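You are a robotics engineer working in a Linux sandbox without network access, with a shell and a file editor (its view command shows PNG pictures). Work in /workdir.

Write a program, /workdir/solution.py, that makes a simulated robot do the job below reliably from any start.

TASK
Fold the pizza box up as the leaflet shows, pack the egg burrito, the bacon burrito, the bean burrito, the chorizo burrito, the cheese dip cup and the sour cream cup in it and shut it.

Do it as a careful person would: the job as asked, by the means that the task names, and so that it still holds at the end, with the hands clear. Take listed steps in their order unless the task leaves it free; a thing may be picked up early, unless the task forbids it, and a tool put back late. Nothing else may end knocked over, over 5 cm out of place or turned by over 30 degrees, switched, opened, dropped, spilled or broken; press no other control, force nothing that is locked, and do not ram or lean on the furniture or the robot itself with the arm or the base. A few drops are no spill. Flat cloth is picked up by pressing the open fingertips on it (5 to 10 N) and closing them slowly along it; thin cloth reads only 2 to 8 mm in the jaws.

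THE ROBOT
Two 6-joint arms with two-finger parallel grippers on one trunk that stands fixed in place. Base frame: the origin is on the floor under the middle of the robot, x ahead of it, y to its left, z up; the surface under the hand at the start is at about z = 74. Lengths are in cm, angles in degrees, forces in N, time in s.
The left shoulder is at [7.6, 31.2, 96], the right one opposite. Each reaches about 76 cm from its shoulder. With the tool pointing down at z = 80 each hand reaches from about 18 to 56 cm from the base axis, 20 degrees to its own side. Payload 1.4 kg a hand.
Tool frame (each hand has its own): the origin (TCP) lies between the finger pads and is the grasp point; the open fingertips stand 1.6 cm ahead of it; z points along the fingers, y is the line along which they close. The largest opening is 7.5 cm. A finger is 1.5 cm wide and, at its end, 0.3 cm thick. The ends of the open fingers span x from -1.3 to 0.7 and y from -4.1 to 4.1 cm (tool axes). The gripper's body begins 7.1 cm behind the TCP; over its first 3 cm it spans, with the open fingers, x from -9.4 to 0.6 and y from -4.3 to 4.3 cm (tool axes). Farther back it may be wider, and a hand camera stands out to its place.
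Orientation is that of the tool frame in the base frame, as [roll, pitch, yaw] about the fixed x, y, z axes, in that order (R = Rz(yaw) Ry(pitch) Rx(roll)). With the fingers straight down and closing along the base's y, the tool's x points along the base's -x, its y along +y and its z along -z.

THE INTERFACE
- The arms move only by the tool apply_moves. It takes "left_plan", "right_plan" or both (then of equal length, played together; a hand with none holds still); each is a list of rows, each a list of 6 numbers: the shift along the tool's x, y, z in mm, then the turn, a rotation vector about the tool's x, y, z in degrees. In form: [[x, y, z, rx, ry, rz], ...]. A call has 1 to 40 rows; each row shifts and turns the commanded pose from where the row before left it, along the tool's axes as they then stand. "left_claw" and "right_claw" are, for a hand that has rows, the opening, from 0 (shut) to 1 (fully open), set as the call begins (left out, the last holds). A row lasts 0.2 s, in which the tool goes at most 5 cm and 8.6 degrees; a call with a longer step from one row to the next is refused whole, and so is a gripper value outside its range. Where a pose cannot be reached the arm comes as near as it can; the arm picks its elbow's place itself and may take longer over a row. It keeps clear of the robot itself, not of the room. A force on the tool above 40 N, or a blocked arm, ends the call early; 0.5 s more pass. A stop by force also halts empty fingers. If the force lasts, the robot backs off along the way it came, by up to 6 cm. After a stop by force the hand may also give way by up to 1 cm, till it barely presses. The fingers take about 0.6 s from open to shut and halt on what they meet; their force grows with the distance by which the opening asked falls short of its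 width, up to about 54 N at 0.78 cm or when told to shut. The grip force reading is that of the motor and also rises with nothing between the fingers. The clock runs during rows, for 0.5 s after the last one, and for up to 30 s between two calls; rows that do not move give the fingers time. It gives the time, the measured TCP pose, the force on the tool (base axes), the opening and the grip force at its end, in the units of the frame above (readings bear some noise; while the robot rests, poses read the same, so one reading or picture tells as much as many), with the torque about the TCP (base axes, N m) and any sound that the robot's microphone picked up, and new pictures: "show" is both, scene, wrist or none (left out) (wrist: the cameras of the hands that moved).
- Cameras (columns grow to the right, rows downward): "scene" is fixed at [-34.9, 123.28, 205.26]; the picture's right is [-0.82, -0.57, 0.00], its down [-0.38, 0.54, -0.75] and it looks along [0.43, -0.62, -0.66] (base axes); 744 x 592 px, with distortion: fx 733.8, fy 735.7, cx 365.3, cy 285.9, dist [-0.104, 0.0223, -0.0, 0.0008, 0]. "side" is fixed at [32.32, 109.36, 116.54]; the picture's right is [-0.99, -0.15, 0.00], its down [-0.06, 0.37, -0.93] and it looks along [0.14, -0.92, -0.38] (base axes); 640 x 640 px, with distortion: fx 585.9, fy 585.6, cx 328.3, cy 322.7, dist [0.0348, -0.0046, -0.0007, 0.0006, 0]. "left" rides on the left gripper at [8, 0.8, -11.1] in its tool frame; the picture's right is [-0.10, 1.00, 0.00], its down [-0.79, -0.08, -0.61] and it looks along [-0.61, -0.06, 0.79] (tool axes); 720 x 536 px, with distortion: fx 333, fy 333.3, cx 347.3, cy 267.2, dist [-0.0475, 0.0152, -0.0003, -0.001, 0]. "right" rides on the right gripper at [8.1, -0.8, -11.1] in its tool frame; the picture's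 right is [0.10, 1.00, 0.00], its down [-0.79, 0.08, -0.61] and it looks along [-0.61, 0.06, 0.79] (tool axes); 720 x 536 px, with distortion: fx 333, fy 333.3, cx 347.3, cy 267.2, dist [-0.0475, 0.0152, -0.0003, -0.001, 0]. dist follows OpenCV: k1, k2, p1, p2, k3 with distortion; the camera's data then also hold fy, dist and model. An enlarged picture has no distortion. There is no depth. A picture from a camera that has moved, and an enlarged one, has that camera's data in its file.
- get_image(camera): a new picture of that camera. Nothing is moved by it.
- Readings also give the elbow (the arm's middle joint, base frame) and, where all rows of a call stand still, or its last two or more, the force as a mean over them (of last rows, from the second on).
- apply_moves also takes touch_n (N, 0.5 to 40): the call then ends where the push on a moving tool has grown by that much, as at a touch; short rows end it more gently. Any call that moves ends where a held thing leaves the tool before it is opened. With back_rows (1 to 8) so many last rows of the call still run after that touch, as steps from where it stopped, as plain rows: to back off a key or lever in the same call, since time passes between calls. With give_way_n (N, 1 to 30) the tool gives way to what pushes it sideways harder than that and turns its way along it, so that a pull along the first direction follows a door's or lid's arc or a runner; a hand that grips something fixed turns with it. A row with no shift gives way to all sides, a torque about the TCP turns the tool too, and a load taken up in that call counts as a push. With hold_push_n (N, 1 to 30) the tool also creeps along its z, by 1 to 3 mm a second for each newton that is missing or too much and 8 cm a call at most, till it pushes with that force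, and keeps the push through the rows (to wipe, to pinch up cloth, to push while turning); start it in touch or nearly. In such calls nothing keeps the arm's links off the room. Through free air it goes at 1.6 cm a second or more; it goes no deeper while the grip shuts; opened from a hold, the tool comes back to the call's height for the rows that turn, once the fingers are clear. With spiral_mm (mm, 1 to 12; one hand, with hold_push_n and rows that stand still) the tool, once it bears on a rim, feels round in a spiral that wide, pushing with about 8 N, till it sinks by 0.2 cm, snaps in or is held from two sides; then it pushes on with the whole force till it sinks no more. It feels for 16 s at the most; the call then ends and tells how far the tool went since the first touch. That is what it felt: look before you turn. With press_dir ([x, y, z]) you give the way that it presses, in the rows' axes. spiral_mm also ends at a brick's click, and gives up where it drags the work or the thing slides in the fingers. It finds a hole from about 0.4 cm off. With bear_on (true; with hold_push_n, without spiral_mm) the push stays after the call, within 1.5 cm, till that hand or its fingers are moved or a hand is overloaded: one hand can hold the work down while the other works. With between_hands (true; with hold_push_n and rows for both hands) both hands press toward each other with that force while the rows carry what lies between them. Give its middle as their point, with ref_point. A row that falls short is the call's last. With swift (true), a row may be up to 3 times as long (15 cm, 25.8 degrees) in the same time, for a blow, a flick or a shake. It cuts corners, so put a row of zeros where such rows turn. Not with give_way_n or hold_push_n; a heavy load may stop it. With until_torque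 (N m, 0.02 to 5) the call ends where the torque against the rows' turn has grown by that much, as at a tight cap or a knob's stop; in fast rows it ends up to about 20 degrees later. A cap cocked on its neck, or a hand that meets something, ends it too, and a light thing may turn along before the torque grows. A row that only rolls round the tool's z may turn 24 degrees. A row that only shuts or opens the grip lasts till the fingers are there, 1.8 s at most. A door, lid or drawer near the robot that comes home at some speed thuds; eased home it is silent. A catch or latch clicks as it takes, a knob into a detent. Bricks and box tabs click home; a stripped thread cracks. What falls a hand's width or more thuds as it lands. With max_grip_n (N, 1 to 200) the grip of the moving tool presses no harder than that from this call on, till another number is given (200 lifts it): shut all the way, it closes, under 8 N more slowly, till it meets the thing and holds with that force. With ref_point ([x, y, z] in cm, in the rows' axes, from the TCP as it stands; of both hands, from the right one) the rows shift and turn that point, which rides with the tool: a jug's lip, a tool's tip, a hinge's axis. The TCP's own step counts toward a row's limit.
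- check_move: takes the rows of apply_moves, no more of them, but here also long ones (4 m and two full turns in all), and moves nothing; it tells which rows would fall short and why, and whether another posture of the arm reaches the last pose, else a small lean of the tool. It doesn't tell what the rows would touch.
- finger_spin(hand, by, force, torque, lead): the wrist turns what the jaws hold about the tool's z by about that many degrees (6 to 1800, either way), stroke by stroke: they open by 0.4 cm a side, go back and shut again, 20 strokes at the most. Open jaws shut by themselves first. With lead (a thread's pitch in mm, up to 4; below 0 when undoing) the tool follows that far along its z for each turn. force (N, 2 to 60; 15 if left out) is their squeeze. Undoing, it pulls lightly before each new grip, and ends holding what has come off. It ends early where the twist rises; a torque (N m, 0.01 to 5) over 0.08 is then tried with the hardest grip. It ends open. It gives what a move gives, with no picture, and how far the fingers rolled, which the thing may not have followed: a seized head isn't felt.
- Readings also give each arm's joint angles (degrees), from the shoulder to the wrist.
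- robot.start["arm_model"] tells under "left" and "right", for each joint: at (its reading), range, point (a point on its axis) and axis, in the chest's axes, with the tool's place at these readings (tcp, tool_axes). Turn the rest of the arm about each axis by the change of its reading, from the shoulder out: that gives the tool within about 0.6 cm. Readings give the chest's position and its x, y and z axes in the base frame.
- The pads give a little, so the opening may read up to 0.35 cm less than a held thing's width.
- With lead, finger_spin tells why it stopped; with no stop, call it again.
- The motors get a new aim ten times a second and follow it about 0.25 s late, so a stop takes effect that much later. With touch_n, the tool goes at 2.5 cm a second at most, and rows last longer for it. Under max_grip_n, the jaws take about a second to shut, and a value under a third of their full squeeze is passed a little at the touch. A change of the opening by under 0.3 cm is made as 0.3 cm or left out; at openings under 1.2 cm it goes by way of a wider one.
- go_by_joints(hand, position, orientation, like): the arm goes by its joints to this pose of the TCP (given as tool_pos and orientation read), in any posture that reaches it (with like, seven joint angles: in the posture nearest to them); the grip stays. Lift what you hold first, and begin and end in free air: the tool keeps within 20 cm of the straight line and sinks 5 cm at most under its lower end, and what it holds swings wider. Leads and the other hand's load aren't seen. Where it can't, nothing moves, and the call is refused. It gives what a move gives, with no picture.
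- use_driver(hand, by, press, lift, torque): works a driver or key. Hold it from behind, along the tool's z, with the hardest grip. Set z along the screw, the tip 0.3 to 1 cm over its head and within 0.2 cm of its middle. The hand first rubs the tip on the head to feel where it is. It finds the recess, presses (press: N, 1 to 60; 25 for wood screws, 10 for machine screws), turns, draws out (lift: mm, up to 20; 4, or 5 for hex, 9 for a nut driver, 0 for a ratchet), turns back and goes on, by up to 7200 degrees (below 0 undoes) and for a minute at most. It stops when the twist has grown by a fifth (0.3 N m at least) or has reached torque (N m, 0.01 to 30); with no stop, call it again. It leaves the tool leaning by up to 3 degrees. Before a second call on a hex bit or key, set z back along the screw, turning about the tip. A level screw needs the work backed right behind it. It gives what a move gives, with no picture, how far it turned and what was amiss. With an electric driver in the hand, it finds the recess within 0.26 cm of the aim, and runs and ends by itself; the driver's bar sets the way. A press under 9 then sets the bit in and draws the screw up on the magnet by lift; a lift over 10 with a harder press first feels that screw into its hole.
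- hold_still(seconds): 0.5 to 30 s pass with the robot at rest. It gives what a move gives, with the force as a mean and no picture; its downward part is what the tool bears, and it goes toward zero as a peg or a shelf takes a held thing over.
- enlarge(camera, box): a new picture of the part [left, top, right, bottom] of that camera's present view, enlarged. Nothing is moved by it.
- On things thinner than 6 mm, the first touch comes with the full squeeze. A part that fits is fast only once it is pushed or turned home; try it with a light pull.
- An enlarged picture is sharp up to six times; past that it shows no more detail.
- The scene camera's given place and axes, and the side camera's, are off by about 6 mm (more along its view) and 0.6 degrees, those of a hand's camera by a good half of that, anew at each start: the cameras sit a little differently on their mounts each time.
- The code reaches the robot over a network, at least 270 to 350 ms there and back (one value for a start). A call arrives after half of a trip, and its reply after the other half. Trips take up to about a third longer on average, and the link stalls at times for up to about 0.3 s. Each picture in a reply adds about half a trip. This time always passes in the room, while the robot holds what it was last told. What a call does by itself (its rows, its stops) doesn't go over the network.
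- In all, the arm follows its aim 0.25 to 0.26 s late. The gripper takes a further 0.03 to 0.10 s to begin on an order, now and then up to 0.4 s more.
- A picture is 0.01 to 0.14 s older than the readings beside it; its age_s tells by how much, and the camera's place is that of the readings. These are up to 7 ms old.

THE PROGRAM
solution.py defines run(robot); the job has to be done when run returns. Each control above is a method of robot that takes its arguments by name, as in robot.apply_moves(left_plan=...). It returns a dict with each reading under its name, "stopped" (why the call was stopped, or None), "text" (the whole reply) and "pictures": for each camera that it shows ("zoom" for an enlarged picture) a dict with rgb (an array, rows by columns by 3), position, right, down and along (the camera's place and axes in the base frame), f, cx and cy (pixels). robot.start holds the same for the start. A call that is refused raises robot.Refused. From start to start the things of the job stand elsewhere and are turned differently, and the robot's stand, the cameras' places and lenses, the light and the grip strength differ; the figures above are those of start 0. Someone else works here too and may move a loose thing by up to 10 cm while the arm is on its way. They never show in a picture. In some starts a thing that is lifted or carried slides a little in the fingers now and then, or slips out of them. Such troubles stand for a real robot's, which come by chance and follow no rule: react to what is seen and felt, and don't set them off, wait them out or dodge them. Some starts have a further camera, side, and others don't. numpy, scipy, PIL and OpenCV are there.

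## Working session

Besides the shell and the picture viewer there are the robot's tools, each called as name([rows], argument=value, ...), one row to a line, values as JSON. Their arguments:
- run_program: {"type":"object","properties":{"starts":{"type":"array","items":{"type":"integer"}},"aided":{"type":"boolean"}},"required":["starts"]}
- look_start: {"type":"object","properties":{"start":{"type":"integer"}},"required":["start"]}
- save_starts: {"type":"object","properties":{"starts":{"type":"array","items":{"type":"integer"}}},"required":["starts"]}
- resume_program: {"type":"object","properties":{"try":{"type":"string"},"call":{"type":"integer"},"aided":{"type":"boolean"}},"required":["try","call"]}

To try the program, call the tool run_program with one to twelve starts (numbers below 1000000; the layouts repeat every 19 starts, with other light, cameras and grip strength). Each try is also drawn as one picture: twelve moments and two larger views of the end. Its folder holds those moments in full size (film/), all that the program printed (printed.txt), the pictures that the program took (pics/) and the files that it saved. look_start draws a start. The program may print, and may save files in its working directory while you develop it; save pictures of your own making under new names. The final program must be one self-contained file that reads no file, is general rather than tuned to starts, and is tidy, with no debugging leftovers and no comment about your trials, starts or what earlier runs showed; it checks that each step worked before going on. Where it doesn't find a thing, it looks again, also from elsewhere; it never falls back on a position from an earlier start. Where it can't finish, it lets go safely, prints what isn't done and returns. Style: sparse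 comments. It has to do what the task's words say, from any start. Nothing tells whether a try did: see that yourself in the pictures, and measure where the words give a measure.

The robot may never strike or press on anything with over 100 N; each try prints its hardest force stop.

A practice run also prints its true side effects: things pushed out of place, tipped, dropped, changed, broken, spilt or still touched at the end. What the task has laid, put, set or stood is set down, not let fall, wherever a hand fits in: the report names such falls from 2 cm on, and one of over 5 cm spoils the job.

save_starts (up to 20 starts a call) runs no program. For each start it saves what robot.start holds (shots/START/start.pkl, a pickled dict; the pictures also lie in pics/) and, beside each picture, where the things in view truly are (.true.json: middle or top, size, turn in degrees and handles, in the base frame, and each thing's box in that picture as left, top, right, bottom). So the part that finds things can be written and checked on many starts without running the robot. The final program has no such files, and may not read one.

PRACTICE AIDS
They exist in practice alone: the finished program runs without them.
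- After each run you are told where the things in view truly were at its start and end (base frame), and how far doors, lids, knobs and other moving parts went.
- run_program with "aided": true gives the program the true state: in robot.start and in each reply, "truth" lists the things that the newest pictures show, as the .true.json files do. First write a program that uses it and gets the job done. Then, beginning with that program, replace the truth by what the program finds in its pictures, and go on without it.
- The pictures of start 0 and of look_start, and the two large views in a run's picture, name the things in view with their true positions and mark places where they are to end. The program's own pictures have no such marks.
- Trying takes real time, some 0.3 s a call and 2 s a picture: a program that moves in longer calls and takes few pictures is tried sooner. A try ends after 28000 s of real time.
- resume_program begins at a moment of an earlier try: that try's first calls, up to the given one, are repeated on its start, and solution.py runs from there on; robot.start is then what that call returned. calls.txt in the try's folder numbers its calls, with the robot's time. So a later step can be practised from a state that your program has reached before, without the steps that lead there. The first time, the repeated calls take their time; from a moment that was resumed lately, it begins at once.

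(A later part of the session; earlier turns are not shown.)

run_program(starts=[10,3,2,0,4,9], aided=true)

```text
start 10: the program ran to its end; ended at 1415 s after 547 calls; force stops 2, the hardest at 40 N; side effects: none; picture: runs/076_start10/film.png
truly, at the start (base frame, cm): pizza box middle [39.1, -0.7, 74.1], turned 25.0 degrees; egg burrito middle [30.6, -44.4, 75.8], turned -110.0 degrees; pizza box inside top [39.0, -0.6, 74.3], turned 25.0 degrees; bacon burrito middle [26.3, -29.7, 75.8], turned 110.0 degrees; bean burrito middle [58.6, -35.5, 75.8], turned 59.0 degrees; chorizo burrito middle [43.3, -40.5, 75.8], turned 118.0 degrees; cheese dip cup middle [61.8, 28.2, 75.7], turned -179.0 degrees; sour cream cup middle [72.3, 32.2, 75.7], turned -144.0 degrees; pizza box right lid wing middle [38.5, 28.5, 74.1], turned to 0.0 degrees (shut 90.0, open 0.0); pizza box lid flap middle [22.6, 34.4, 74.1], turned to 0.0 degrees (shut 90.0, open 0.0); pizza box lid middle [27.9, 23.1, 74.1], turned to 0.0 degrees (shut 90.0, open 0.0); pizza box right back ear middle [45.2, 16.7, 74.1], turned to 0.0 degrees (shut 90.0, open 0.0); pizza box left lid wing middle [17.0, 18.4, 74.1], turned to 0.0 degrees (shut 90.0, open 0.0); pizza box back wall middle [33.4, 11.4, 74.1], turned to -0.0 degrees (shut 90.0, open 0.0); peg tin middle [38.0, -94.0, 76.2], turned -90.0 degrees; pizza box left front ear middle [33.1, -18.2, 74.1], turned to -0.0 degrees (shut 90.0, open 0.0)
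truly, at the end (base frame, cm): pizza box middle [39.1, -10.2, 74.3], turned 1.0 degrees; egg burrito middle [30.6, -44.4, 75.8], turned -110.0 degrees; pizza box inside top [39.1, -10.1, 74.4], turned 1.0 degrees; bacon burrito middle [36.7, -54.7, 75.8], turned 31.0 degrees; bean burrito middle [58.6, -35.5, 75.8], turned 59.0 degrees; chorizo burrito middle [43.3, -40.5, 75.8], turned 118.0 degrees; cheese dip cup middle [61.8, 28.2, 75.7], turned -179.0 degrees; sour cream cup middle [72.3, 32.2, 75.7], turned -144.0 degrees; pizza box right lid wing middle [48.4, 16.7, 76.4], turned to 84.5 degrees (shut 90.0, open 0.0); pizza box lid flap middle [38.2, 27.4, 76.3], turned to 57.0 degrees (shut 90.0, open 0.0); pizza box lid middle [38.5, 16.1, 74.2], turned to 2.8 degrees (shut 90.0, open 0.0); pizza box left lid wing middle [28.2, 16.2, 76.4], turned to 74.3 degrees (shut 90.0, open 0.0); pizza box right back ear middle [46.3, 1.4, 77.2], turned to 67.0 degrees (shut 90.0, open 0.0); pizza box back wall middle [38.8, 3.2, 74.3], turned to -2.9 degrees (shut 90.0, open 0.0); pizza box left back ear middle [31.5, 0.6, 77.1], turned to 76.1 degrees (shut 90.0, open 0.0); pizza box left front ear middle [32.1, -20.8, 76.9], turned to 89.6 degrees (shut 90.0, open 0.0)
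truly, parts that move: pizza box right lid wing turns from 90 (shut) to 0 (open) degrees: 0 at the start, 0 to 164 on the way, 84.5 at the end; pizza box lid flap turns from 90 (shut) to 0 (open) degrees: 0 at the start, 0 to 113.3 on the way, 57 at the end; pizza box lid turns from 90 (shut) to 0 (open) degrees: 0 at the start, -1.8 to 13.3 on the way, 2.8 at the end; pizza box right back ear turns from 90 (shut) to 0 (open) degrees: 0 at the start, -9.3 to 129 on the way, 67 at the end; pizza box left lid wing turns from 90 (shut) to 0 (open) degrees: 0 at the start, 0 to 125.7 on the way, 74.3 at the end; pizza box back wall turns from 90 (shut) to 0 (open) degrees: -0 at the start, -2.9 to 2.7 on the way, -2.9 at the end; pizza box left front ear turns from 90 (shut) to 0 (open) degrees: -0 at the start, -15.9 to 148.1 on the way, 89.6 at the end; pizza box left back ear turns from 90 (shut) to 0 (open) degrees: 0 at the start, -15.9 to 148.3 on the way, 76.1 at the end
locking the front wall: a stop made both hands give way
squaring the wings: the box has moved
gave up squaring the wings

start 3: the program ran to its end; ended at 906 s after 363 calls; force stops 1, the hardest at 41 N; side effects: none; picture: runs/076_start3/film.png
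truly, at the start (base frame, cm): pizza box middle [37.5, -8.5, 74.1], turned -2.0 degrees; egg burrito middle [23.7, -48.9, 75.8], turned 69.0 degrees; pizza box inside top [37.5, -8.3, 74.3], turned -2.0 degrees; bacon burrito middle [33.8, -44.9, 75.8], turned -94.0 degrees; bean burrito middle [40.6, -39.4, 75.8], turned -94.0 degrees; chorizo burrito middle [55.8, -41.3, 75.8], turned 90.0 degrees; cheese dip cup middle [50.5, 36.0, 75.7], turned -174.0 degrees; sour cream cup middle [40.5, 38.2, 75.7], turned 90.0 degrees; pizza box lid flap middle [38.7, 30.3, 74.1], turned to 0.0 degrees (shut 90.0, open 0.0); pizza box left lid wing middle [26.4, 18.6, 74.1], turned to 0.0 degrees (shut 90.0, open 0.0); pizza box lid middle [38.3, 17.9, 74.1], turned to 0.0 degrees (shut 90.0, open 0.0); pizza box right lid wing middle [50.2, 17.9, 74.1], turned to 0.0 degrees (shut 90.0, open 0.0); pizza box inner wall middle [36.9, -28.0, 74.2], turned to -0.0 degrees (shut 90.0, open 0.0); pizza box left front ear middle [24.2, -21.3, 74.1], turned to 0.0 degrees (shut 90.0, open 0.0); pizza box wall top middle [37.0, -25.0, 74.2], turned to -0.0 degrees (shut 90.0, open 0.0); pizza box left back ear middle [25.0, 5.2, 74.1], turned to 0.0 degrees (shut 90.0, open 0.0)
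truly, at the end (base frame, cm): pizza box middle [34.1, 5.1, 74.1], turned 8.0 degrees; egg burrito middle [23.7, -48.9, 75.8], turned 69.0 degrees; pizza box inside top [34.1, 5.3, 74.3], turned 8.0 degrees; bacon burrito middle [33.8, -44.9, 75.8], turned -94.0 degrees; bean burrito middle [40.6, -39.4, 75.8], turned -94.0 degrees; chorizo burrito middle [55.8, -41.3, 75.8], turned 90.0 degrees; cheese dip cup middle [35.9, 51.5, 75.7], turned -174.0 degrees; sour cream cup middle [26.5, 55.5, 75.7], turned 90.0 degrees; pizza box wall top middle [36.0, -8.4, 79.1], turned to 41.0 degrees (shut 90.0, open 0.0); pizza box inner wall middle [35.6, -5.8, 80.1], turned to 68.6 degrees (shut 90.0, open 0.0); pizza box left front ear middle [28.1, -6.5, 77.2], turned to 83.9 degrees (shut 90.0, open 0.0); pizza box front wall middle [35.8, -7.0, 76.4], turned to 56.0 degrees (shut 90.0, open 0.0); pizza box lid flap middle [28.7, 43.5, 74.2], turned to 0.0 degrees (shut 90.0, open 0.0); pizza box right front ear middle [43.1, -4.4, 77.3], turned to 82.7 degrees (shut 90.0, open 0.0); pizza box left side middle [23.8, 3.7, 76.9], turned to 84.4 degrees (shut 90.0, open 0.0); pizza box lid middle [30.4, 31.2, 74.2], turned to -0.0 degrees (shut 90.0, open 0.0)
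truly, parts that move: pizza box lid flap turns from 90 (shut) to 0 (open) degrees: 0 at the start, 0 to 0 on the way, 0 at the end; pizza box left lid wing turns from 90 (shut) to 0 (open) degrees: 0 at the start, 0 to 0.3 on the way, 0.2 at the end; pizza box lid turns from 90 (shut) to 0 (open) degrees: 0 at the start, 0 to 0.4 on the way, -0 at the end; pizza box right lid wing turns from 90 (shut) to 0 (open) degrees: 0 at the start, 0 to 0.5 on the way, 0.4 at the end; pizza box inner wall turns from 90 (shut) to 0 (open) degrees: -0 at the start, -0.1 to 115.8 on the way, 68.6 at the end; pizza box left front ear turns from 90 (shut) to 0 (open) degrees: 0 at the start, -15.1 to 148 on the way, 83.9 at the end; pizza box wall top turns from 90 (shut) to 0 (open) degrees: -0 at the start, -0.1 to 71.9 on the way, 41 at the end; pizza box left back ear turns from 90 (shut) to 0 (open) degrees: 0 at the start, -15.4 to 0.1 on the way, -1.1 at the end
locking the front wall: a stop made both hands give way
locking the front wall: a stop made both hands give way
gave up locking the front wall

start 2: the program ran to its end; ended at 1968 s after 787 calls; force stops 3, the hardest at 40 N; side effects: none; picture: runs/076_start2/film.png
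truly, at the start (base frame, cm): pizza box middle [39.3, 10.1, 74.1], turned 10.0 degrees; egg burrito middle [40.4, -35.8, 75.8], turned -17.0 degrees; pizza box inside top [39.2, 10.2, 74.3], turned 10.0 degrees; bacon burrito middle [45.0, -22.4, 75.8], turned -94.0 degrees; bean burrito middle [63.4, -6.7, 75.8], turned 169.0 degrees; chorizo burrito middle [72.7, -18.7, 75.8], turned -62.0 degrees; cheese dip cup middle [61.8, 46.1, 75.7], turned -45.0 degrees; sour cream cup middle [51.1, 52.0, 75.7], turned 108.0 degrees; pizza box lid flap middle [32.3, 48.2, 74.1], turned to 0.0 degrees (shut 90.0, open 0.0); pizza box lid middle [34.5, 36.0, 74.1], turned to 0.0 degrees (shut 90.0, open 0.0); pizza box left lid wing middle [22.8, 34.2, 74.1], turned to 0.0 degrees (shut 90.0, open 0.0); pizza box right lid wing middle [46.2, 38.5, 74.1], turned to 0.0 degrees (shut 90.0, open 0.0); pizza box back wall middle [36.8, 23.3, 74.1], turned to -0.0 degrees (shut 90.0, open 0.0); pizza box left back ear middle [24.2, 20.8, 74.1], turned to 0.0 degrees (shut 90.0, open 0.0); pizza box right back ear middle [49.6, 25.4, 74.1], turned to 0.0 degrees (shut 90.0, open 0.0); pizza box inner wall middle [42.8, -9.2, 74.1], turned to 0.0 degrees (shut 90.0, open 0.0)
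truly, at the end (base frame, cm): pizza box middle [38.4, -10.2, 74.1], turned 1.0 degrees; egg burrito middle [35.3, -1.8, 76.1], turned -1.0 degrees; pizza box inside top [38.4, -10.0, 74.3], turned 1.0 degrees; bacon burrito middle [35.2, -6.3, 76.1], turned 3.0 degrees; bean burrito middle [35.3, -10.9, 76.1], turned 1.0 degrees; chorizo burrito middle [35.7, -15.4, 76.3], turned -175.0 degrees; cheese dip cup middle [43.8, -5.5, 76.0], turned -136.0 degrees; sour cream cup middle [45.1, -14.4, 76.0], turned 108.0 degrees; pizza box wall top middle [38.6, -20.5, 79.7], turned to 80.4 degrees (shut 90.0, open 0.0); pizza box left front ear middle [31.3, -20.7, 77.0], turned to 89.6 degrees (shut 90.0, open 0.0); pizza box inner wall middle [38.6, -20.2, 77.1], turned to 98.8 degrees (shut 90.0, open 0.0); pizza box front wall middle [38.6, -20.9, 76.9], turned to 89.6 degrees (shut 90.0, open 0.0); pizza box left side middle [28.2, -10.4, 76.9], turned to 88.7 degrees (shut 90.0, open 0.0); pizza box right front ear middle [45.9, -20.4, 77.0], turned to 89.6 degrees (shut 90.0, open 0.0); pizza box lid flap middle [37.6, 27.0, 79.0], turned to 57.1 degrees (shut 90.0, open 0.0); pizza box right side middle [48.6, -10.0, 76.9], turned to 88.7 degrees (shut 90.0, open 0.0)
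truly, parts that move: pizza box lid flap turns from 90 (shut) to 0 (open) degrees: 0 at the start, 0 to 113.3 on the way, 57.1 at the end; pizza box lid turns from 90 (shut) to 0 (open) degrees: 0 at the start, -1.9 to 14.6 on the way, 7.8 at the end; pizza box left lid wing turns from 90 (shut) to 0 (open) degrees: 0 at the start, 0 to 157 on the way, 88.3 at the end; pizza box right lid wing turns from 90 (shut) to 0 (open) degrees: 0 at the start, 0 to 162.4 on the way, 91.1 at the end; pizza box back wall turns from 90 (shut) to 0 (open) degrees: -0 at the start, -2.8 to 2.8 on the way, 0 at the end; pizza box left back ear turns from 90 (shut) to 0 (open) degrees: 0 at the start, -19.9 to 144.7 on the way, 75.3 at the end; pizza box right back ear turns from 90 (shut) to 0 (open) degrees: 0 at the start, -13.7 to 137.8 on the way, 72.8 at the end; pizza box inner wall turns from 90 (shut) to 0 (open) degrees: 0 at the start, 0 to 110.7 on the way, 98.8 at the end
locking the front wall: a stop made both hands give way
packing the bacon burrito: the bacon burrito has moved
shutting the box: the left hand was stopped on its way
gave up shutting the box

start 0: the program ran to its end; ended at 988 s after 434 calls; force stops 0; side effects: none; picture: runs/076_start0/film.png
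truly, at the start (base frame, cm): pizza box middle [45.6, 11.3, 74.1], turned 0.0 degrees; egg burrito middle [49.9, -29.0, 75.8], turned -33.0 degrees; pizza box inside top [45.6, 11.4, 74.3], turned 0.0 degrees; bacon burrito middle [32.6, -22.5, 75.8], turned 73.0 degrees; bean burrito middle [68.9, -12.2, 75.8], turned -152.0 degrees; chorizo burrito middle [71.0, -28.6, 75.8], turned 102.0 degrees; cheese dip cup middle [69.0, 49.9, 75.7], turned 141.0 degrees; sour cream cup middle [44.1, 62.6, 75.7], turned -166.0 degrees; pizza box left lid wing middle [33.6, 37.9, 74.1], turned to 0.0 degrees (shut 90.0, open 0.0); pizza box lid flap middle [45.4, 50.1, 74.1], turned to 0.0 degrees (shut 90.0, open 0.0); pizza box lid middle [45.5, 37.6, 74.1], turned to 0.0 degrees (shut 90.0, open 0.0); pizza box left back ear middle [32.6, 24.5, 74.1], turned to 0.0 degrees (shut 90.0, open 0.0); pizza box back wall middle [45.5, 24.7, 74.1], turned to -0.0 degrees (shut 90.0, open 0.0); pizza box right lid wing middle [57.4, 38.0, 74.1], turned to 0.0 degrees (shut 90.0, open 0.0)
truly, at the end (base frame, cm): pizza box middle [41.1, 24.7, 74.1], turned -4.0 degrees; egg burrito middle [44.5, -33.5, 75.8], turned 0.0 degrees; pizza box inside top [41.1, 24.9, 74.3], turned -4.0 degrees; bacon burrito middle [42.1, -43.2, 75.8], turned 0.0 degrees; bean burrito middle [68.9, -12.2, 75.8], turned -152.0 degrees; chorizo burrito middle [71.0, -28.6, 75.8], turned 102.0 degrees; cheese dip cup middle [69.0, 49.9, 75.7], turned 141.0 degrees; sour cream cup middle [44.0, 67.4, 75.7], turned -170.0 degrees; pizza box inner wall middle [39.8, 5.2, 74.2], turned to 0.0 degrees (shut 90.0, open 0.0); pizza box left back ear middle [29.0, 38.7, 74.2], turned to 0.6 degrees (shut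 90.0, open 0.0); pizza box left lid wing middle [30.9, 52.1, 74.2], turned to 0.1 degrees (shut 90.0, open 0.0); pizza box wall top middle [40.0, 8.2, 74.2], turned to 0.0 degrees (shut 90.0, open 0.0); pizza box front wall middle [40.2, 11.3, 74.2], turned to 0.0 degrees (shut 90.0, open 0.0); pizza box lid middle [42.7, 51.0, 74.1], turned to -0.0 degrees (shut 90.0, open 0.0); pizza box back wall middle [41.9, 38.1, 74.1], turned to 0.0 degrees (shut 90.0, open 0.0); pizza box left front ear middle [27.4, 12.3, 74.2], turned to 0.5 degrees (shut 90.0, open 0.0)
truly, parts that move: pizza box left lid wing turns from 90 (shut) to 0 (open) degrees: 0 at the start, 0 to 0.2 on the way, 0.1 at the end; pizza box lid flap turns from 90 (shut) to 0 (open) degrees: 0 at the start, 0 to 0 on the way, 0 at the end; pizza box lid turns from 90 (shut) to 0 (open) degrees: 0 at the start, -0.1 to 0 on the way, -0 at the end; pizza box left back ear turns from 90 (shut) to 0 (open) degrees: 0 at the start, 0 to 0.7 on the way, 0.6 at the end; pizza box back wall turns from 90 (shut) to 0 (open) degrees: -0 at the start, -0 to 0.1 on the way, 0 at the end; pizza box right lid wing turns from 90 (shut) to 0 (open) degrees: 0 at the start, 0 to 0 on the way, 0 at the end; pizza box left side turns from 90 (shut) to 0 (open) degrees: 0 at the start, -0.1 to 0.2 on the way, 0.1 at the end; pizza box right back ear turns from 90 (shut) to 0 (open) degrees: 0 at the start, 0 to 0.2 on the way, 0.2 at the end
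raising the side walls: the left hand could not reach its aim
raising the side walls: the left hand could not reach its aim
raising the side walls: the left hand could not reach its aim
raising the side walls: the left hand could not reach its aim
raising the side walls: the left hand could not reach its aim
gave up raising the side walls

start 4: the program ran to its end; ended at 1555 s after 589 calls; force stops 2, the hardest at 41 N; side effects: none; picture: runs/076_start4/film.png
truly, at the start (base frame, cm): pizza box middle [40.1, 2.4, 74.1], turned -9.0 degrees; egg burrito middle [31.4, -31.3, 75.8], turned 120.0 degrees; pizza box inside top [40.1, 2.5, 74.3], turned -9.0 degrees; bacon burrito middle [35.5, -43.1, 75.8], turned 25.0 degrees; bean burrito middle [54.1, -32.6, 75.8], turned -90.0 degrees; chorizo burrito middle [63.6, -29.2, 75.8], turned 80.0 degrees; cheese dip cup middle [68.0, 34.0, 75.7], turned -85.0 degrees; sour cream cup middle [59.7, 40.8, 75.7], turned -174.0 degrees; pizza box left lid wing middle [32.6, 30.6, 74.1], turned to 0.0 degrees (shut 90.0, open 0.0); pizza box lid flap middle [46.3, 40.7, 74.1], turned to 0.0 degrees (shut 90.0, open 0.0); pizza box lid middle [44.3, 28.4, 74.1], turned to 0.0 degrees (shut 90.0, open 0.0); pizza box left back ear middle [29.5, 17.5, 74.1], turned to 0.0 degrees (shut 90.0, open 0.0); pizza box back wall middle [42.3, 15.6, 74.1], turned to -0.0 degrees (shut 90.0, open 0.0); pizza box right lid wing middle [56.1, 26.8, 74.1], turned to 0.0 degrees (shut 90.0, open 0.0); peg tin middle [38.0, -94.0, 76.2], turned -90.0 degrees; pizza box inner wall middle [37.0, -16.9, 74.1], turned to -0.0 degrees (shut 90.0, open 0.0)
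truly, at the end (base frame, cm): pizza box middle [38.8, -10.2, 74.3], turned 2.0 degrees; egg burrito middle [40.9, -32.5, 75.8], turned -178.0 degrees; pizza box inside top [38.8, -10.1, 74.4], turned 2.0 degrees; bacon burrito middle [35.5, -43.1, 75.8], turned 25.0 degrees; bean burrito middle [35.8, -54.4, 75.8], turned -148.0 degrees; chorizo burrito middle [63.6, -29.2, 75.8], turned 80.0 degrees; cheese dip cup middle [68.0, 34.0, 75.7], turned -85.0 degrees; sour cream cup middle [33.1, 52.6, 75.7], turned -174.0 degrees; pizza box right lid wing middle [47.7, 16.7, 76.4], turned to 87.2 degrees (shut 90.0, open 0.0); pizza box lid flap middle [37.6, 27.5, 76.3], turned to 56.6 degrees (shut 90.0, open 0.0); pizza box lid middle [37.9, 16.1, 74.2], turned to 2.9 degrees (shut 90.0, open 0.0); pizza box left lid wing middle [27.6, 16.1, 76.4], turned to 73.6 degrees (shut 90.0, open 0.0); pizza box right back ear middle [45.8, 1.1, 77.2], turned to 74.5 degrees (shut 90.0, open 0.0); pizza box back wall middle [38.3, 3.2, 74.3], turned to -3.0 degrees (shut 90.0, open 0.0); pizza box left back ear middle [31.1, 0.5, 77.2], turned to 75.7 degrees (shut 90.0, open 0.0); pizza box left front ear middle [31.8, -20.8, 76.9], turned to 89.6 degrees (shut 90.0, open 0.0)
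truly, parts that move: pizza box left lid wing turns from 90 (shut) to 0 (open) degrees: 0 at the start, 0 to 124.6 on the way, 73.6 at the end; pizza box lid flap turns from 90 (shut) to 0 (open) degrees: 0 at the start, 0 to 112.5 on the way, 56.6 at the end; pizza box lid turns from 90 (shut) to 0 (open) degrees: 0 at the start, 0 to 15.1 on the way, 2.9 at the end; pizza box left back ear turns from 90 (shut) to 0 (open) degrees: 0 at the start, -11.6 to 147.4 on the way, 75.7 at the end; pizza box back wall turns from 90 (shut) to 0 (open) degrees: -0 at the start, -3 to 2.2 on the way, -3 at the end; pizza box right lid wing turns from 90 (shut) to 0 (open) degrees: 0 at the start, 0 to 168.4 on the way, 87.2 at the end; pizza box inner wall turns from 90 (shut) to 0 (open) degrees: -0 at the start, -0 to 118.3 on the way, 92.2 at the end; pizza box left side turns from 90 (shut) to 0 (open) degrees: 0 at the start, 0 to 141.4 on the way, 89.5 at the end
locking the front wall: a stop made both hands give way
squaring the wings: the box has moved
gave up squaring the wings

start 9: the program ran to its end; ended at 963 s after 448 calls; force stops 4, the hardest at 56 N; side effects: order box is still touched; order box left side is still touched; picture: runs/076_start9/film.png
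truly, at the start (base frame, cm): pizza box middle [40.2, 9.0, 74.1], turned 7.0 degrees; egg burrito middle [34.5, -23.3, 75.8], turned 88.0 degrees; pizza box inside top [40.2, 9.2, 74.3], turned 7.0 degrees; bacon burrito middle [40.3, -34.7, 75.8], turned -174.0 degrees; bean burrito middle [53.6, -25.6, 75.8], turned -83.0 degrees; chorizo burrito middle [66.8, -27.0, 75.8], turned 76.0 degrees; cheese dip cup middle [55.1, 55.4, 75.7], turned -165.0 degrees; sour cream cup middle [65.9, 39.5, 75.7], turned 2.0 degrees; pizza box lid flap middle [35.5, 47.5, 74.1], turned to 0.0 degrees (shut 90.0, open 0.0); pizza box left lid wing middle [25.2, 34.1, 74.1], turned to 0.0 degrees (shut 90.0, open 0.0); pizza box lid middle [37.0, 35.2, 74.1], turned to 0.0 degrees (shut 90.0, open 0.0); pizza box right lid wing middle [48.8, 37.0, 74.1], turned to 0.0 degrees (shut 90.0, open 0.0); pizza box left back ear middle [25.8, 20.6, 74.1], turned to 0.0 degrees (shut 90.0, open 0.0); pizza box back wall middle [38.6, 22.4, 74.1], turned to -0.0 degrees (shut 90.0, open 0.0); peg tin middle [43.0, -84.0, 76.2], turned -90.0 degrees; pizza box right back ear middle [51.4, 23.8, 74.1], turned to 0.0 degrees (shut 90.0, open 0.0)
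truly, at the end (base frame, cm): pizza box middle [38.9, 8.3, 74.1], turned -2.0 degrees; egg burrito middle [39.2, -45.4, 75.8], turned 0.0 degrees; pizza box inside top [38.9, 8.5, 74.3], turned -2.0 degrees; bacon burrito middle [40.3, -34.7, 75.8], turned -174.0 degrees; bean burrito middle [53.1, -37.5, 75.8], turned -90.0 degrees; chorizo burrito middle [66.8, -27.0, 75.8], turned 76.0 degrees; cheese dip cup middle [55.1, 55.4, 75.7], turned -165.0 degrees; sour cream cup middle [65.9, 39.5, 75.7], turned 2.0 degrees; pizza box left side middle [26.1, 8.8, 74.9], turned to 15.7 degrees (shut 90.0, open 0.0); pizza box left back ear middle [26.6, 22.0, 74.9], turned to 0.6 degrees (shut 90.0, open 0.0); pizza box back wall middle [39.4, 21.7, 74.1], turned to 0.2 degrees (shut 90.0, open 0.0); pizza box left front ear middle [25.6, -4.4, 74.9], turned to 0.3 degrees (shut 90.0, open 0.0); pizza box left lid wing middle [28.0, 35.4, 74.2], turned to 0.1 degrees (shut 90.0, open 0.0); pizza box front wall middle [38.4, -5.1, 74.2], turned to 0.3 degrees (shut 90.0, open 0.0); pizza box lid middle [39.8, 34.6, 74.2], turned to -0.1 degrees (shut 90.0, open 0.0); pizza box wall top middle [38.3, -8.2, 74.2], turned to -0.1 degrees (shut 90.0, open 0.0)
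truly, parts that move: pizza box lid flap turns from 90 (shut) to 0 (open) degrees: 0 at the start, 0 to 0.1 on the way, 0 at the end; pizza box left lid wing turns from 90 (shut) to 0 (open) degrees: 0 at the start, 0 to 0.1 on the way, 0.1 at the end; pizza box lid turns from 90 (shut) to 0 (open) degrees: 0 at the start, -0.2 to 0.2 on the way, -0.1 at the end; pizza box right lid wing turns from 90 (shut) to 0 (open) degrees: 0 at the start, 0 to 0.3 on the way, 0.3 at the end; pizza box left back ear turns from 90 (shut) to 0 (open) degrees: 0 at the start, -0.1 to 0.6 on the way, 0.6 at the end; pizza box back wall turns from 90 (shut) to 0 (open) degrees: -0 at the start, -0.3 to 0.2 on the way, 0.2 at the end; pizza box right back ear turns from 90 (shut) to 0 (open) degrees: 0 at the start, 0 to 0 on the way, 0 at the end; pizza box left side turns from 90 (shut) to 0 (open) degrees: 0 at the start, 0 to 34.8 on the way, 15.7 at the end
raising the side walls: the left hand could not reach its aim
raising the side walls: the left hand could not reach its aim
raising the side walls: the left hand could not reach its aim
raising the side walls: the left hand could not reach its aim
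raising the side walls: the left hand could not reach its aim
raising the side walls: the left hand could not reach its aim
raising the side walls: the left hand could not reach its aim
raising the side walls: the left hand could not reach its aim
raising the side walls: the left hand could not reach its aim
raising the side walls: the left hand could not reach its aim
raising the side walls: the left hand could not reach its aim
raising the side walls: the left hand could not reach its aim
raising the side walls: the left hand could not reach its aim
gave up raising the side walls
```

```bash
cd /workdir; dev/lg 076_start2 0:999 'STEP|LOOK|PRINT|TXT|STOP|GAVE|spot|CONFIRM|transfer ' | cut -c1-235 | sed -n '8,200p'
```

```text
STEP clearing the table #49 t=142 cpu=34
 transfer bacon burrito right 3.0 from [45.2 -23.7 85. ] to [40. -48. 150.]
STEP clearing the table #65 t=181 cpu=39
 transfer sour cream cup left 2.9 from [53.4 51.8 0. ] to [34. 56. 0.]
STEP clearing the table #79 t=227 cpu=55
 transfer bean burrito right 1.2 from [63.8 -9.1 164.1] to [54. -38. 90.]
STEP raising the side walls #96 t=267 cpu=58
#130 LOOK l [(217, 5), (251, 92), (273, 14)] [40. 9. 11.2] b=[-0. -0. 0.] | TRUE [38.5 10. 12. ] t0
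STEP raising the side walls #130 t=338 cpu=64
#162 LOOK l [(201, 4), (220, 6)] [38.8 8.3 11.5] b=[0. 0. -0.1] | TRUE [37.6 9.5 12. ] t0
STEP raising the side walls #162 t=405 cpu=68
 TXT 186 ['stopped in row 4 (left hand): the held thing left the tool; the commanded pose is now the measured one']
#198 LOOK l [(234, 82), (217, 1), (203, 5)] [39.8 9.5 12.3] b=[0. -0. -0.2] ns=75 | TRUE [38.5 10.4 13. ] t0 ns=74
STEP raising the side walls #198 t=496 cpu=74
 TXT 212 ['stopped in row 6 (left hand): the force on the tool passed its limit at 40 N (the readings are from after the stop); the commanded pose is now the measured one']
#212 wedge<side_wall l tip=[8.8 8.2 0.5] F=[0. 0. 0.] w=7.17 g=0 STOP
 TXT 219 ['stopped in row 4 (left hand): the arm was blocked; the commanded pose is now the measured one']
#219 wedge<side_wall l tip=[7.9 8.2 2.1] F=[0. 0. 0.] w=0.22 g=51 STOP
#231 LOOK l [(167, 80), (232, 2), (276, 1)] [40.5 9.5 14.2] b=[-0. 0. 0.] fs=74 ns=74 | TRUE [39.6 10.1 16. ] t0 fs=74 ns=73
 spot [38. 0. 0.]
STEP moving the box #231 t=581 cpu=80
 spot [38. 0. 0.]
#243 LOOK l [(198, 5), (236, 1)] [37.3 0.4 0.5] b=[0. -0. 0.1] fs=74 ns=75 | TRUE [36.5 1. 2. ] t0 fs=74 ns=74
 spot [38. 0. 0.]
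STEP squaring the side walls #243 t=610 cpu=83
#303 LOOK r [(255, 2), (301, 27)] [37.6 0.1 0.8] b=[-0. -0. -0.2] fs=85 ns=85 nfe=-6 | TRUE [36.5 1. 2. ] t0 fs=84 ns=85 nfe=-6 nbe=-6
STEP folding the front ears #303 t=733 cpu=104
#330 LOOK r [(334, 10), (246, 25)] [37.3 0.2 0.3] b=[-0. -0. -0.2] fs=85 ns=85 ffe=78 nfe=81 | TRUE [36.4 0.9 2. ] t0 ns=84 ffe=76 nfe=76 nbe=-6
STEP raising the front wall #330 t=822 cpu=112
#351 LOOK r [(213, 19), (311, 26)] [36.9 0.7 1.9] b=[0. 0. -0.1] fs=80 ns=81 ffe=77 nfe=80 nbe=-2 front=45 inner=2 | TRUE [35.8 1.5 3. ] t0 ns=85 ffe=76 nfe=81 front=43 top=3
STEP locking the front wall #351 t=883 cpu=116
 TXT 375 ['stopped in row 5 (right hand): the force on the tool passed its limit at 40 N (the readings are from after the stop); the commanded pose is now the measured one']
PRINT locking the front wall: a stop made both hands give way
#388 LOOK r [(281, 1), (264, 32)] [36.6 6.2 -0.2] b=[0. 0. -0.] fs=81 ns=86 ffe=78 nfe=80 nbe=-3 front=57 top=10 inner=46 | TRUE [35.6 7. 1. ] t0 ns=85 ffe=82 nfe=84 front=53 top=39 inner=19
STEP locking the front wall #388 t=971 cpu=123
 TXT 416 ['heard: click, click']
#426 LOOK r [(329, 21), (222, 5)] [36.6 6.3 -0. ] b=[0. 0. -0.1] fs=90 ns=85 ffe=80 fbe=2 nfe=83 nbe=-5 front=89 top=89 inner=88 | TRUE [35.5 7. 1. ] t0 ns=89 nfe=90 nbe=-6 front=90 top=88 inner=92
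STEP folding the back ears #426 t=1044 cpu=128
#452 LOOK l [(259, 8), (269, 2)] [37.3 5.9 6.2] b=[-0. -0. -0.2] fs=90 ns=90 ffe=90 fbe=78 nfe=90 nbe=81 front=90 top=90 inner=90 | TRUE [36.5 6.3 7. ] t0 fs=89 ns=89 fbe=73 nbe=76 front=90 top=84 inner=95
 spot [39. -11. 0.]
STEP moving the box #452 t=1129 cpu=135
 spot [39. -11. 0.]
#465 LOOK r [(301, 6), (344, 1)] [38.9 -11. 0.2] b=[0. 0. -0.1] fs=90 ns=90 ffe=90 fbe=75 nfe=90 nbe=81 front=90 top=90 inner=90 | TRUE [38.3 -10.2 2. ] t0 fs=89 ns=89 ffe=90 nfe=90 nbe=76 front=90 top=83 inner=96
 spot [39. -11. 0.]
STEP raising the back wall #465 t=1171 cpu=139
#486 LOOK l [(316, 36), (269, 33), (220, 27)] [39.2 -11.8 1.4] b=[0. -0. -0.3] fs=89 ns=88 ffe=88 fbe=74 nfe=89 nbe=97 front=87 top=86 inner=83 back=7 lid=2 | TRUE [38.5 -10.7 3. ] t0 fs=89 ns=89 ffe=90 nfe=90 nbe=76 front=90 top=82 in
STEP folding the near wing #486 t=1226 cpu=145
 spot [42.2 -11.8 -10.6]
#491 LOOK l [(242, 23), (305, 42)] [42. -11.3 -9.6] b=[-0. 0. -0.1] fs=89 ns=88 ffe=88 fbe=74 nfe=89 nbe=97 front=87 top=86 inner=83 back=8 lid=2 | TRUE [41.4 -10.4 -8. ] t0 fs=89 ns=89 ffe=90 nfe=90 nbe=76 front=90 top=82 inner=98 lid
#503 LOOK l [(268, 44), (225, 17)] [42.3 -11.2 -9.9] b=[0. -0. 0.2] fs=89 ns=88 ffe=88 fbe=75 nfe=89 nbe=97 front=87 top=86 inner=83 back=7 lid=2 nw=52 | TRUE [41.5 -10.4 -9. ] t0 fs=89 ns=89 ffe=90 nfe=90 nbe=76 front=90 top=82 inner=
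STEP folding the far wing #503 t=1277 cpu=151
 spot [39.3 -15.2 2.1]
#510 LOOK l [(289, 45), (261, 27), (235, 40)] [39.5 -15.3 1.1] b=[-0. 0. -0.1] fs=88 ns=88 ffe=83 fbe=76 nfe=94 nbe=102 front=83 top=73 inner=81 back=6 lid=2 nw=53 | TRUE [38.8 -14.4 2. ] t0 fs=89 ns=89 ffe=90 nfe=90 nbe=76 front=90 to
#522 LOOK l [(301, 12), (290, 7)] [39.2 -15.4 1.5] b=[0. -0. -0.1] fs=88 ns=88 ffe=83 fbe=75 nfe=94 nbe=102 front=83 top=73 inner=81 back=4 lid=2 fw=37 nw=53 | TRUE [38.7 -14.5 3. ] t0 fs=89 ns=89 ffe=90 nfe=90 nbe=76 front=90 top=82 i
STEP folding the flap #522 t=1336 cpu=160
 spot [39.2 -15.4 5.5]
#527 LOOK l [(281, 34), (347, 17)] [39.5 -15.9 4.7] b=[-0. 0. -0.] fs=88 ns=88 ffe=83 fbe=75 nfe=94 nbe=101 front=83 top=73 inner=81 back=6 lid=2 fw=34 nw=53 | TRUE [38.9 -14.8 6. ] t0 fs=89 ns=89 ffe=90 nfe=90 nbe=76 front=90 top=82 i
#539 LOOK l [(340, 16), (287, 29)] [39.8 -15.6 4.4] b=[0. 0. -0.1] fs=88 ns=88 ffe=83 fbe=76 nfe=94 nbe=102 front=83 top=73 inner=81 back=6 lid=2 fw=35 nw=52 flap=57 | TRUE [38.9 -14.7 5. ] t0 fs=89 ns=89 ffe=90 nfe=90 nbe=76 front=90 
 spot [39. -11. 0.]
STEP moving the box #544 t=1398 cpu=168
 spot [39. -11. 0.]
#556 LOOK r [(272, 26), (314, 26)] [39. -11. -0.4] b=[0. 0. 0.2] fs=88 ns=88 ffe=83 fbe=77 nfe=94 nbe=102 front=83 top=73 inner=81 back=7 lid=2 fw=39 nw=50 flap=59 | TRUE [38.4 -10.5 1. ] t0 fs=89 ns=89 ffe=90 nfe=90 nbe=76 front=90 to
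 spot [39. -11. 0.]
STEP squaring the wings #556 t=1426 cpu=171
#618 LOOK l [(338, 23), (355, 5)] [38.9 -11.3 0.2] b=[0. -0. 0.1] fs=88 ns=88 ffe=83 fbe=77 nfe=94 nbe=102 front=83 top=73 inner=81 lid=2 fw=60 nw=76 flap=60 | TRUE [38.4 -10.4 1. ] t1 ns=89 fbe=73 nfe=90 nbe=75 front=90 top=80 inner=9
STEP squaring the wings #618 t=1562 cpu=190
#668 LOOK l [(407, 37), (356, 3)] [39. -11.2 0. ] b=[0. 0. 0.] fs=88 ns=88 ffe=83 fbe=77 nfe=94 nbe=102 front=83 top=73 inner=81 lid=2 fw=91 nw=88 flap=61 | TRUE [38.4 -10.4 1. ] t1 ns=89 fbe=73 nfe=90 nbe=75 front=90 top=80 inner=99 b
 spot [39. -11. 0.]
STEP packing the egg burrito #668 t=1685 cpu=208
 transfer egg burrito right 3.0 from [40.4 -37.6 158.7] to [36.1 -3.5 180. ]
STEP packing the bacon burrito #683 t=1721 cpu=210
 transfer bacon burrito right 3.0 from [40. -48. 150.] to [36.1 -7.7 180.1]
#689 CONFIRM bacon burrito True [40. -48. 150.] [49.5 -48.9 152.3] | TRUE [50.1 -46.6 -28. ]
PRINT packing the bacon burrito: the bacon burrito has moved
#694 LOOK r [(254, 57), (356, 30)] [38.9 -11.1 -0.4] b=[0. 0. 0.4] fs=88 ns=88 ffe=83 fbe=79 nfe=94 nbe=102 front=83 top=73 inner=81 lid=2 fw=92 nw=88 flap=63 | TRUE [38.4 -10.4 1. ] t0 fs=89 ns=89 ffe=90 nfe=90 nbe=75 front=90 top=80 
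STEP packing the bacon burrito #694 t=1750 cpu=214
 transfer bacon burrito right 2.6 from [49.5 -48.9 152.3] to [36.1 -8.1 179.6]
STEP packing the bean burrito #709 t=1784 cpu=215
 transfer bean burrito right 3.0 from [54. -38. 90.] to [36.2 -12.3 -0.6]
STEP packing the chorizo burrito #725 t=1819 cpu=217
 transfer chorizo burrito right -1.1 from [72.7 -21.3 116.8] to [36.2 -16.7 -0.1]
STEP packing the cheese dip cup #739 t=1853 cpu=218
 transfer cheese dip cup left 1.6 from [64.2 45.3 0. ] to [45.1 -6.3 0.1]
STEP packing the sour cream cup #758 t=1895 cpu=222
 transfer sour cream cup left 1.6 from [34. 56. 0.] to [45. -15. -0.4]
STEP shutting the box #776 t=1938 cpu=227
 TXT 778 ['stopped in row 30 (left hand): the force on the tool passed its limit at 40 N (the readings are from after the stop); the commanded pose is now the measured one']
#778 travel<shut l tip=[3.9 40.1 0.7] F=[0. 0. 0.] w=0.00 g=0 STOP
PRINT shutting the box: the left hand was stopped on its way
#787 LOOK r [(296, 24), (493, 32)] [39.3 -10.9 -0.3] b=[0. 0. 0.3] fs=88 ns=88 ffe=83 fbe=78 nfe=94 nbe=102 front=83 top=73 inner=81 lid=8 fw=91 nw=88 flap=61 | TRUE [38.4 -10.2 1. ] t0 fs=89 ns=89 ffe=90 nfe=90 nbe=75 front=90 top=80 
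STEP shutting the box #787 t=1967 cpu=231
GAVE UP shutting the box #787
```

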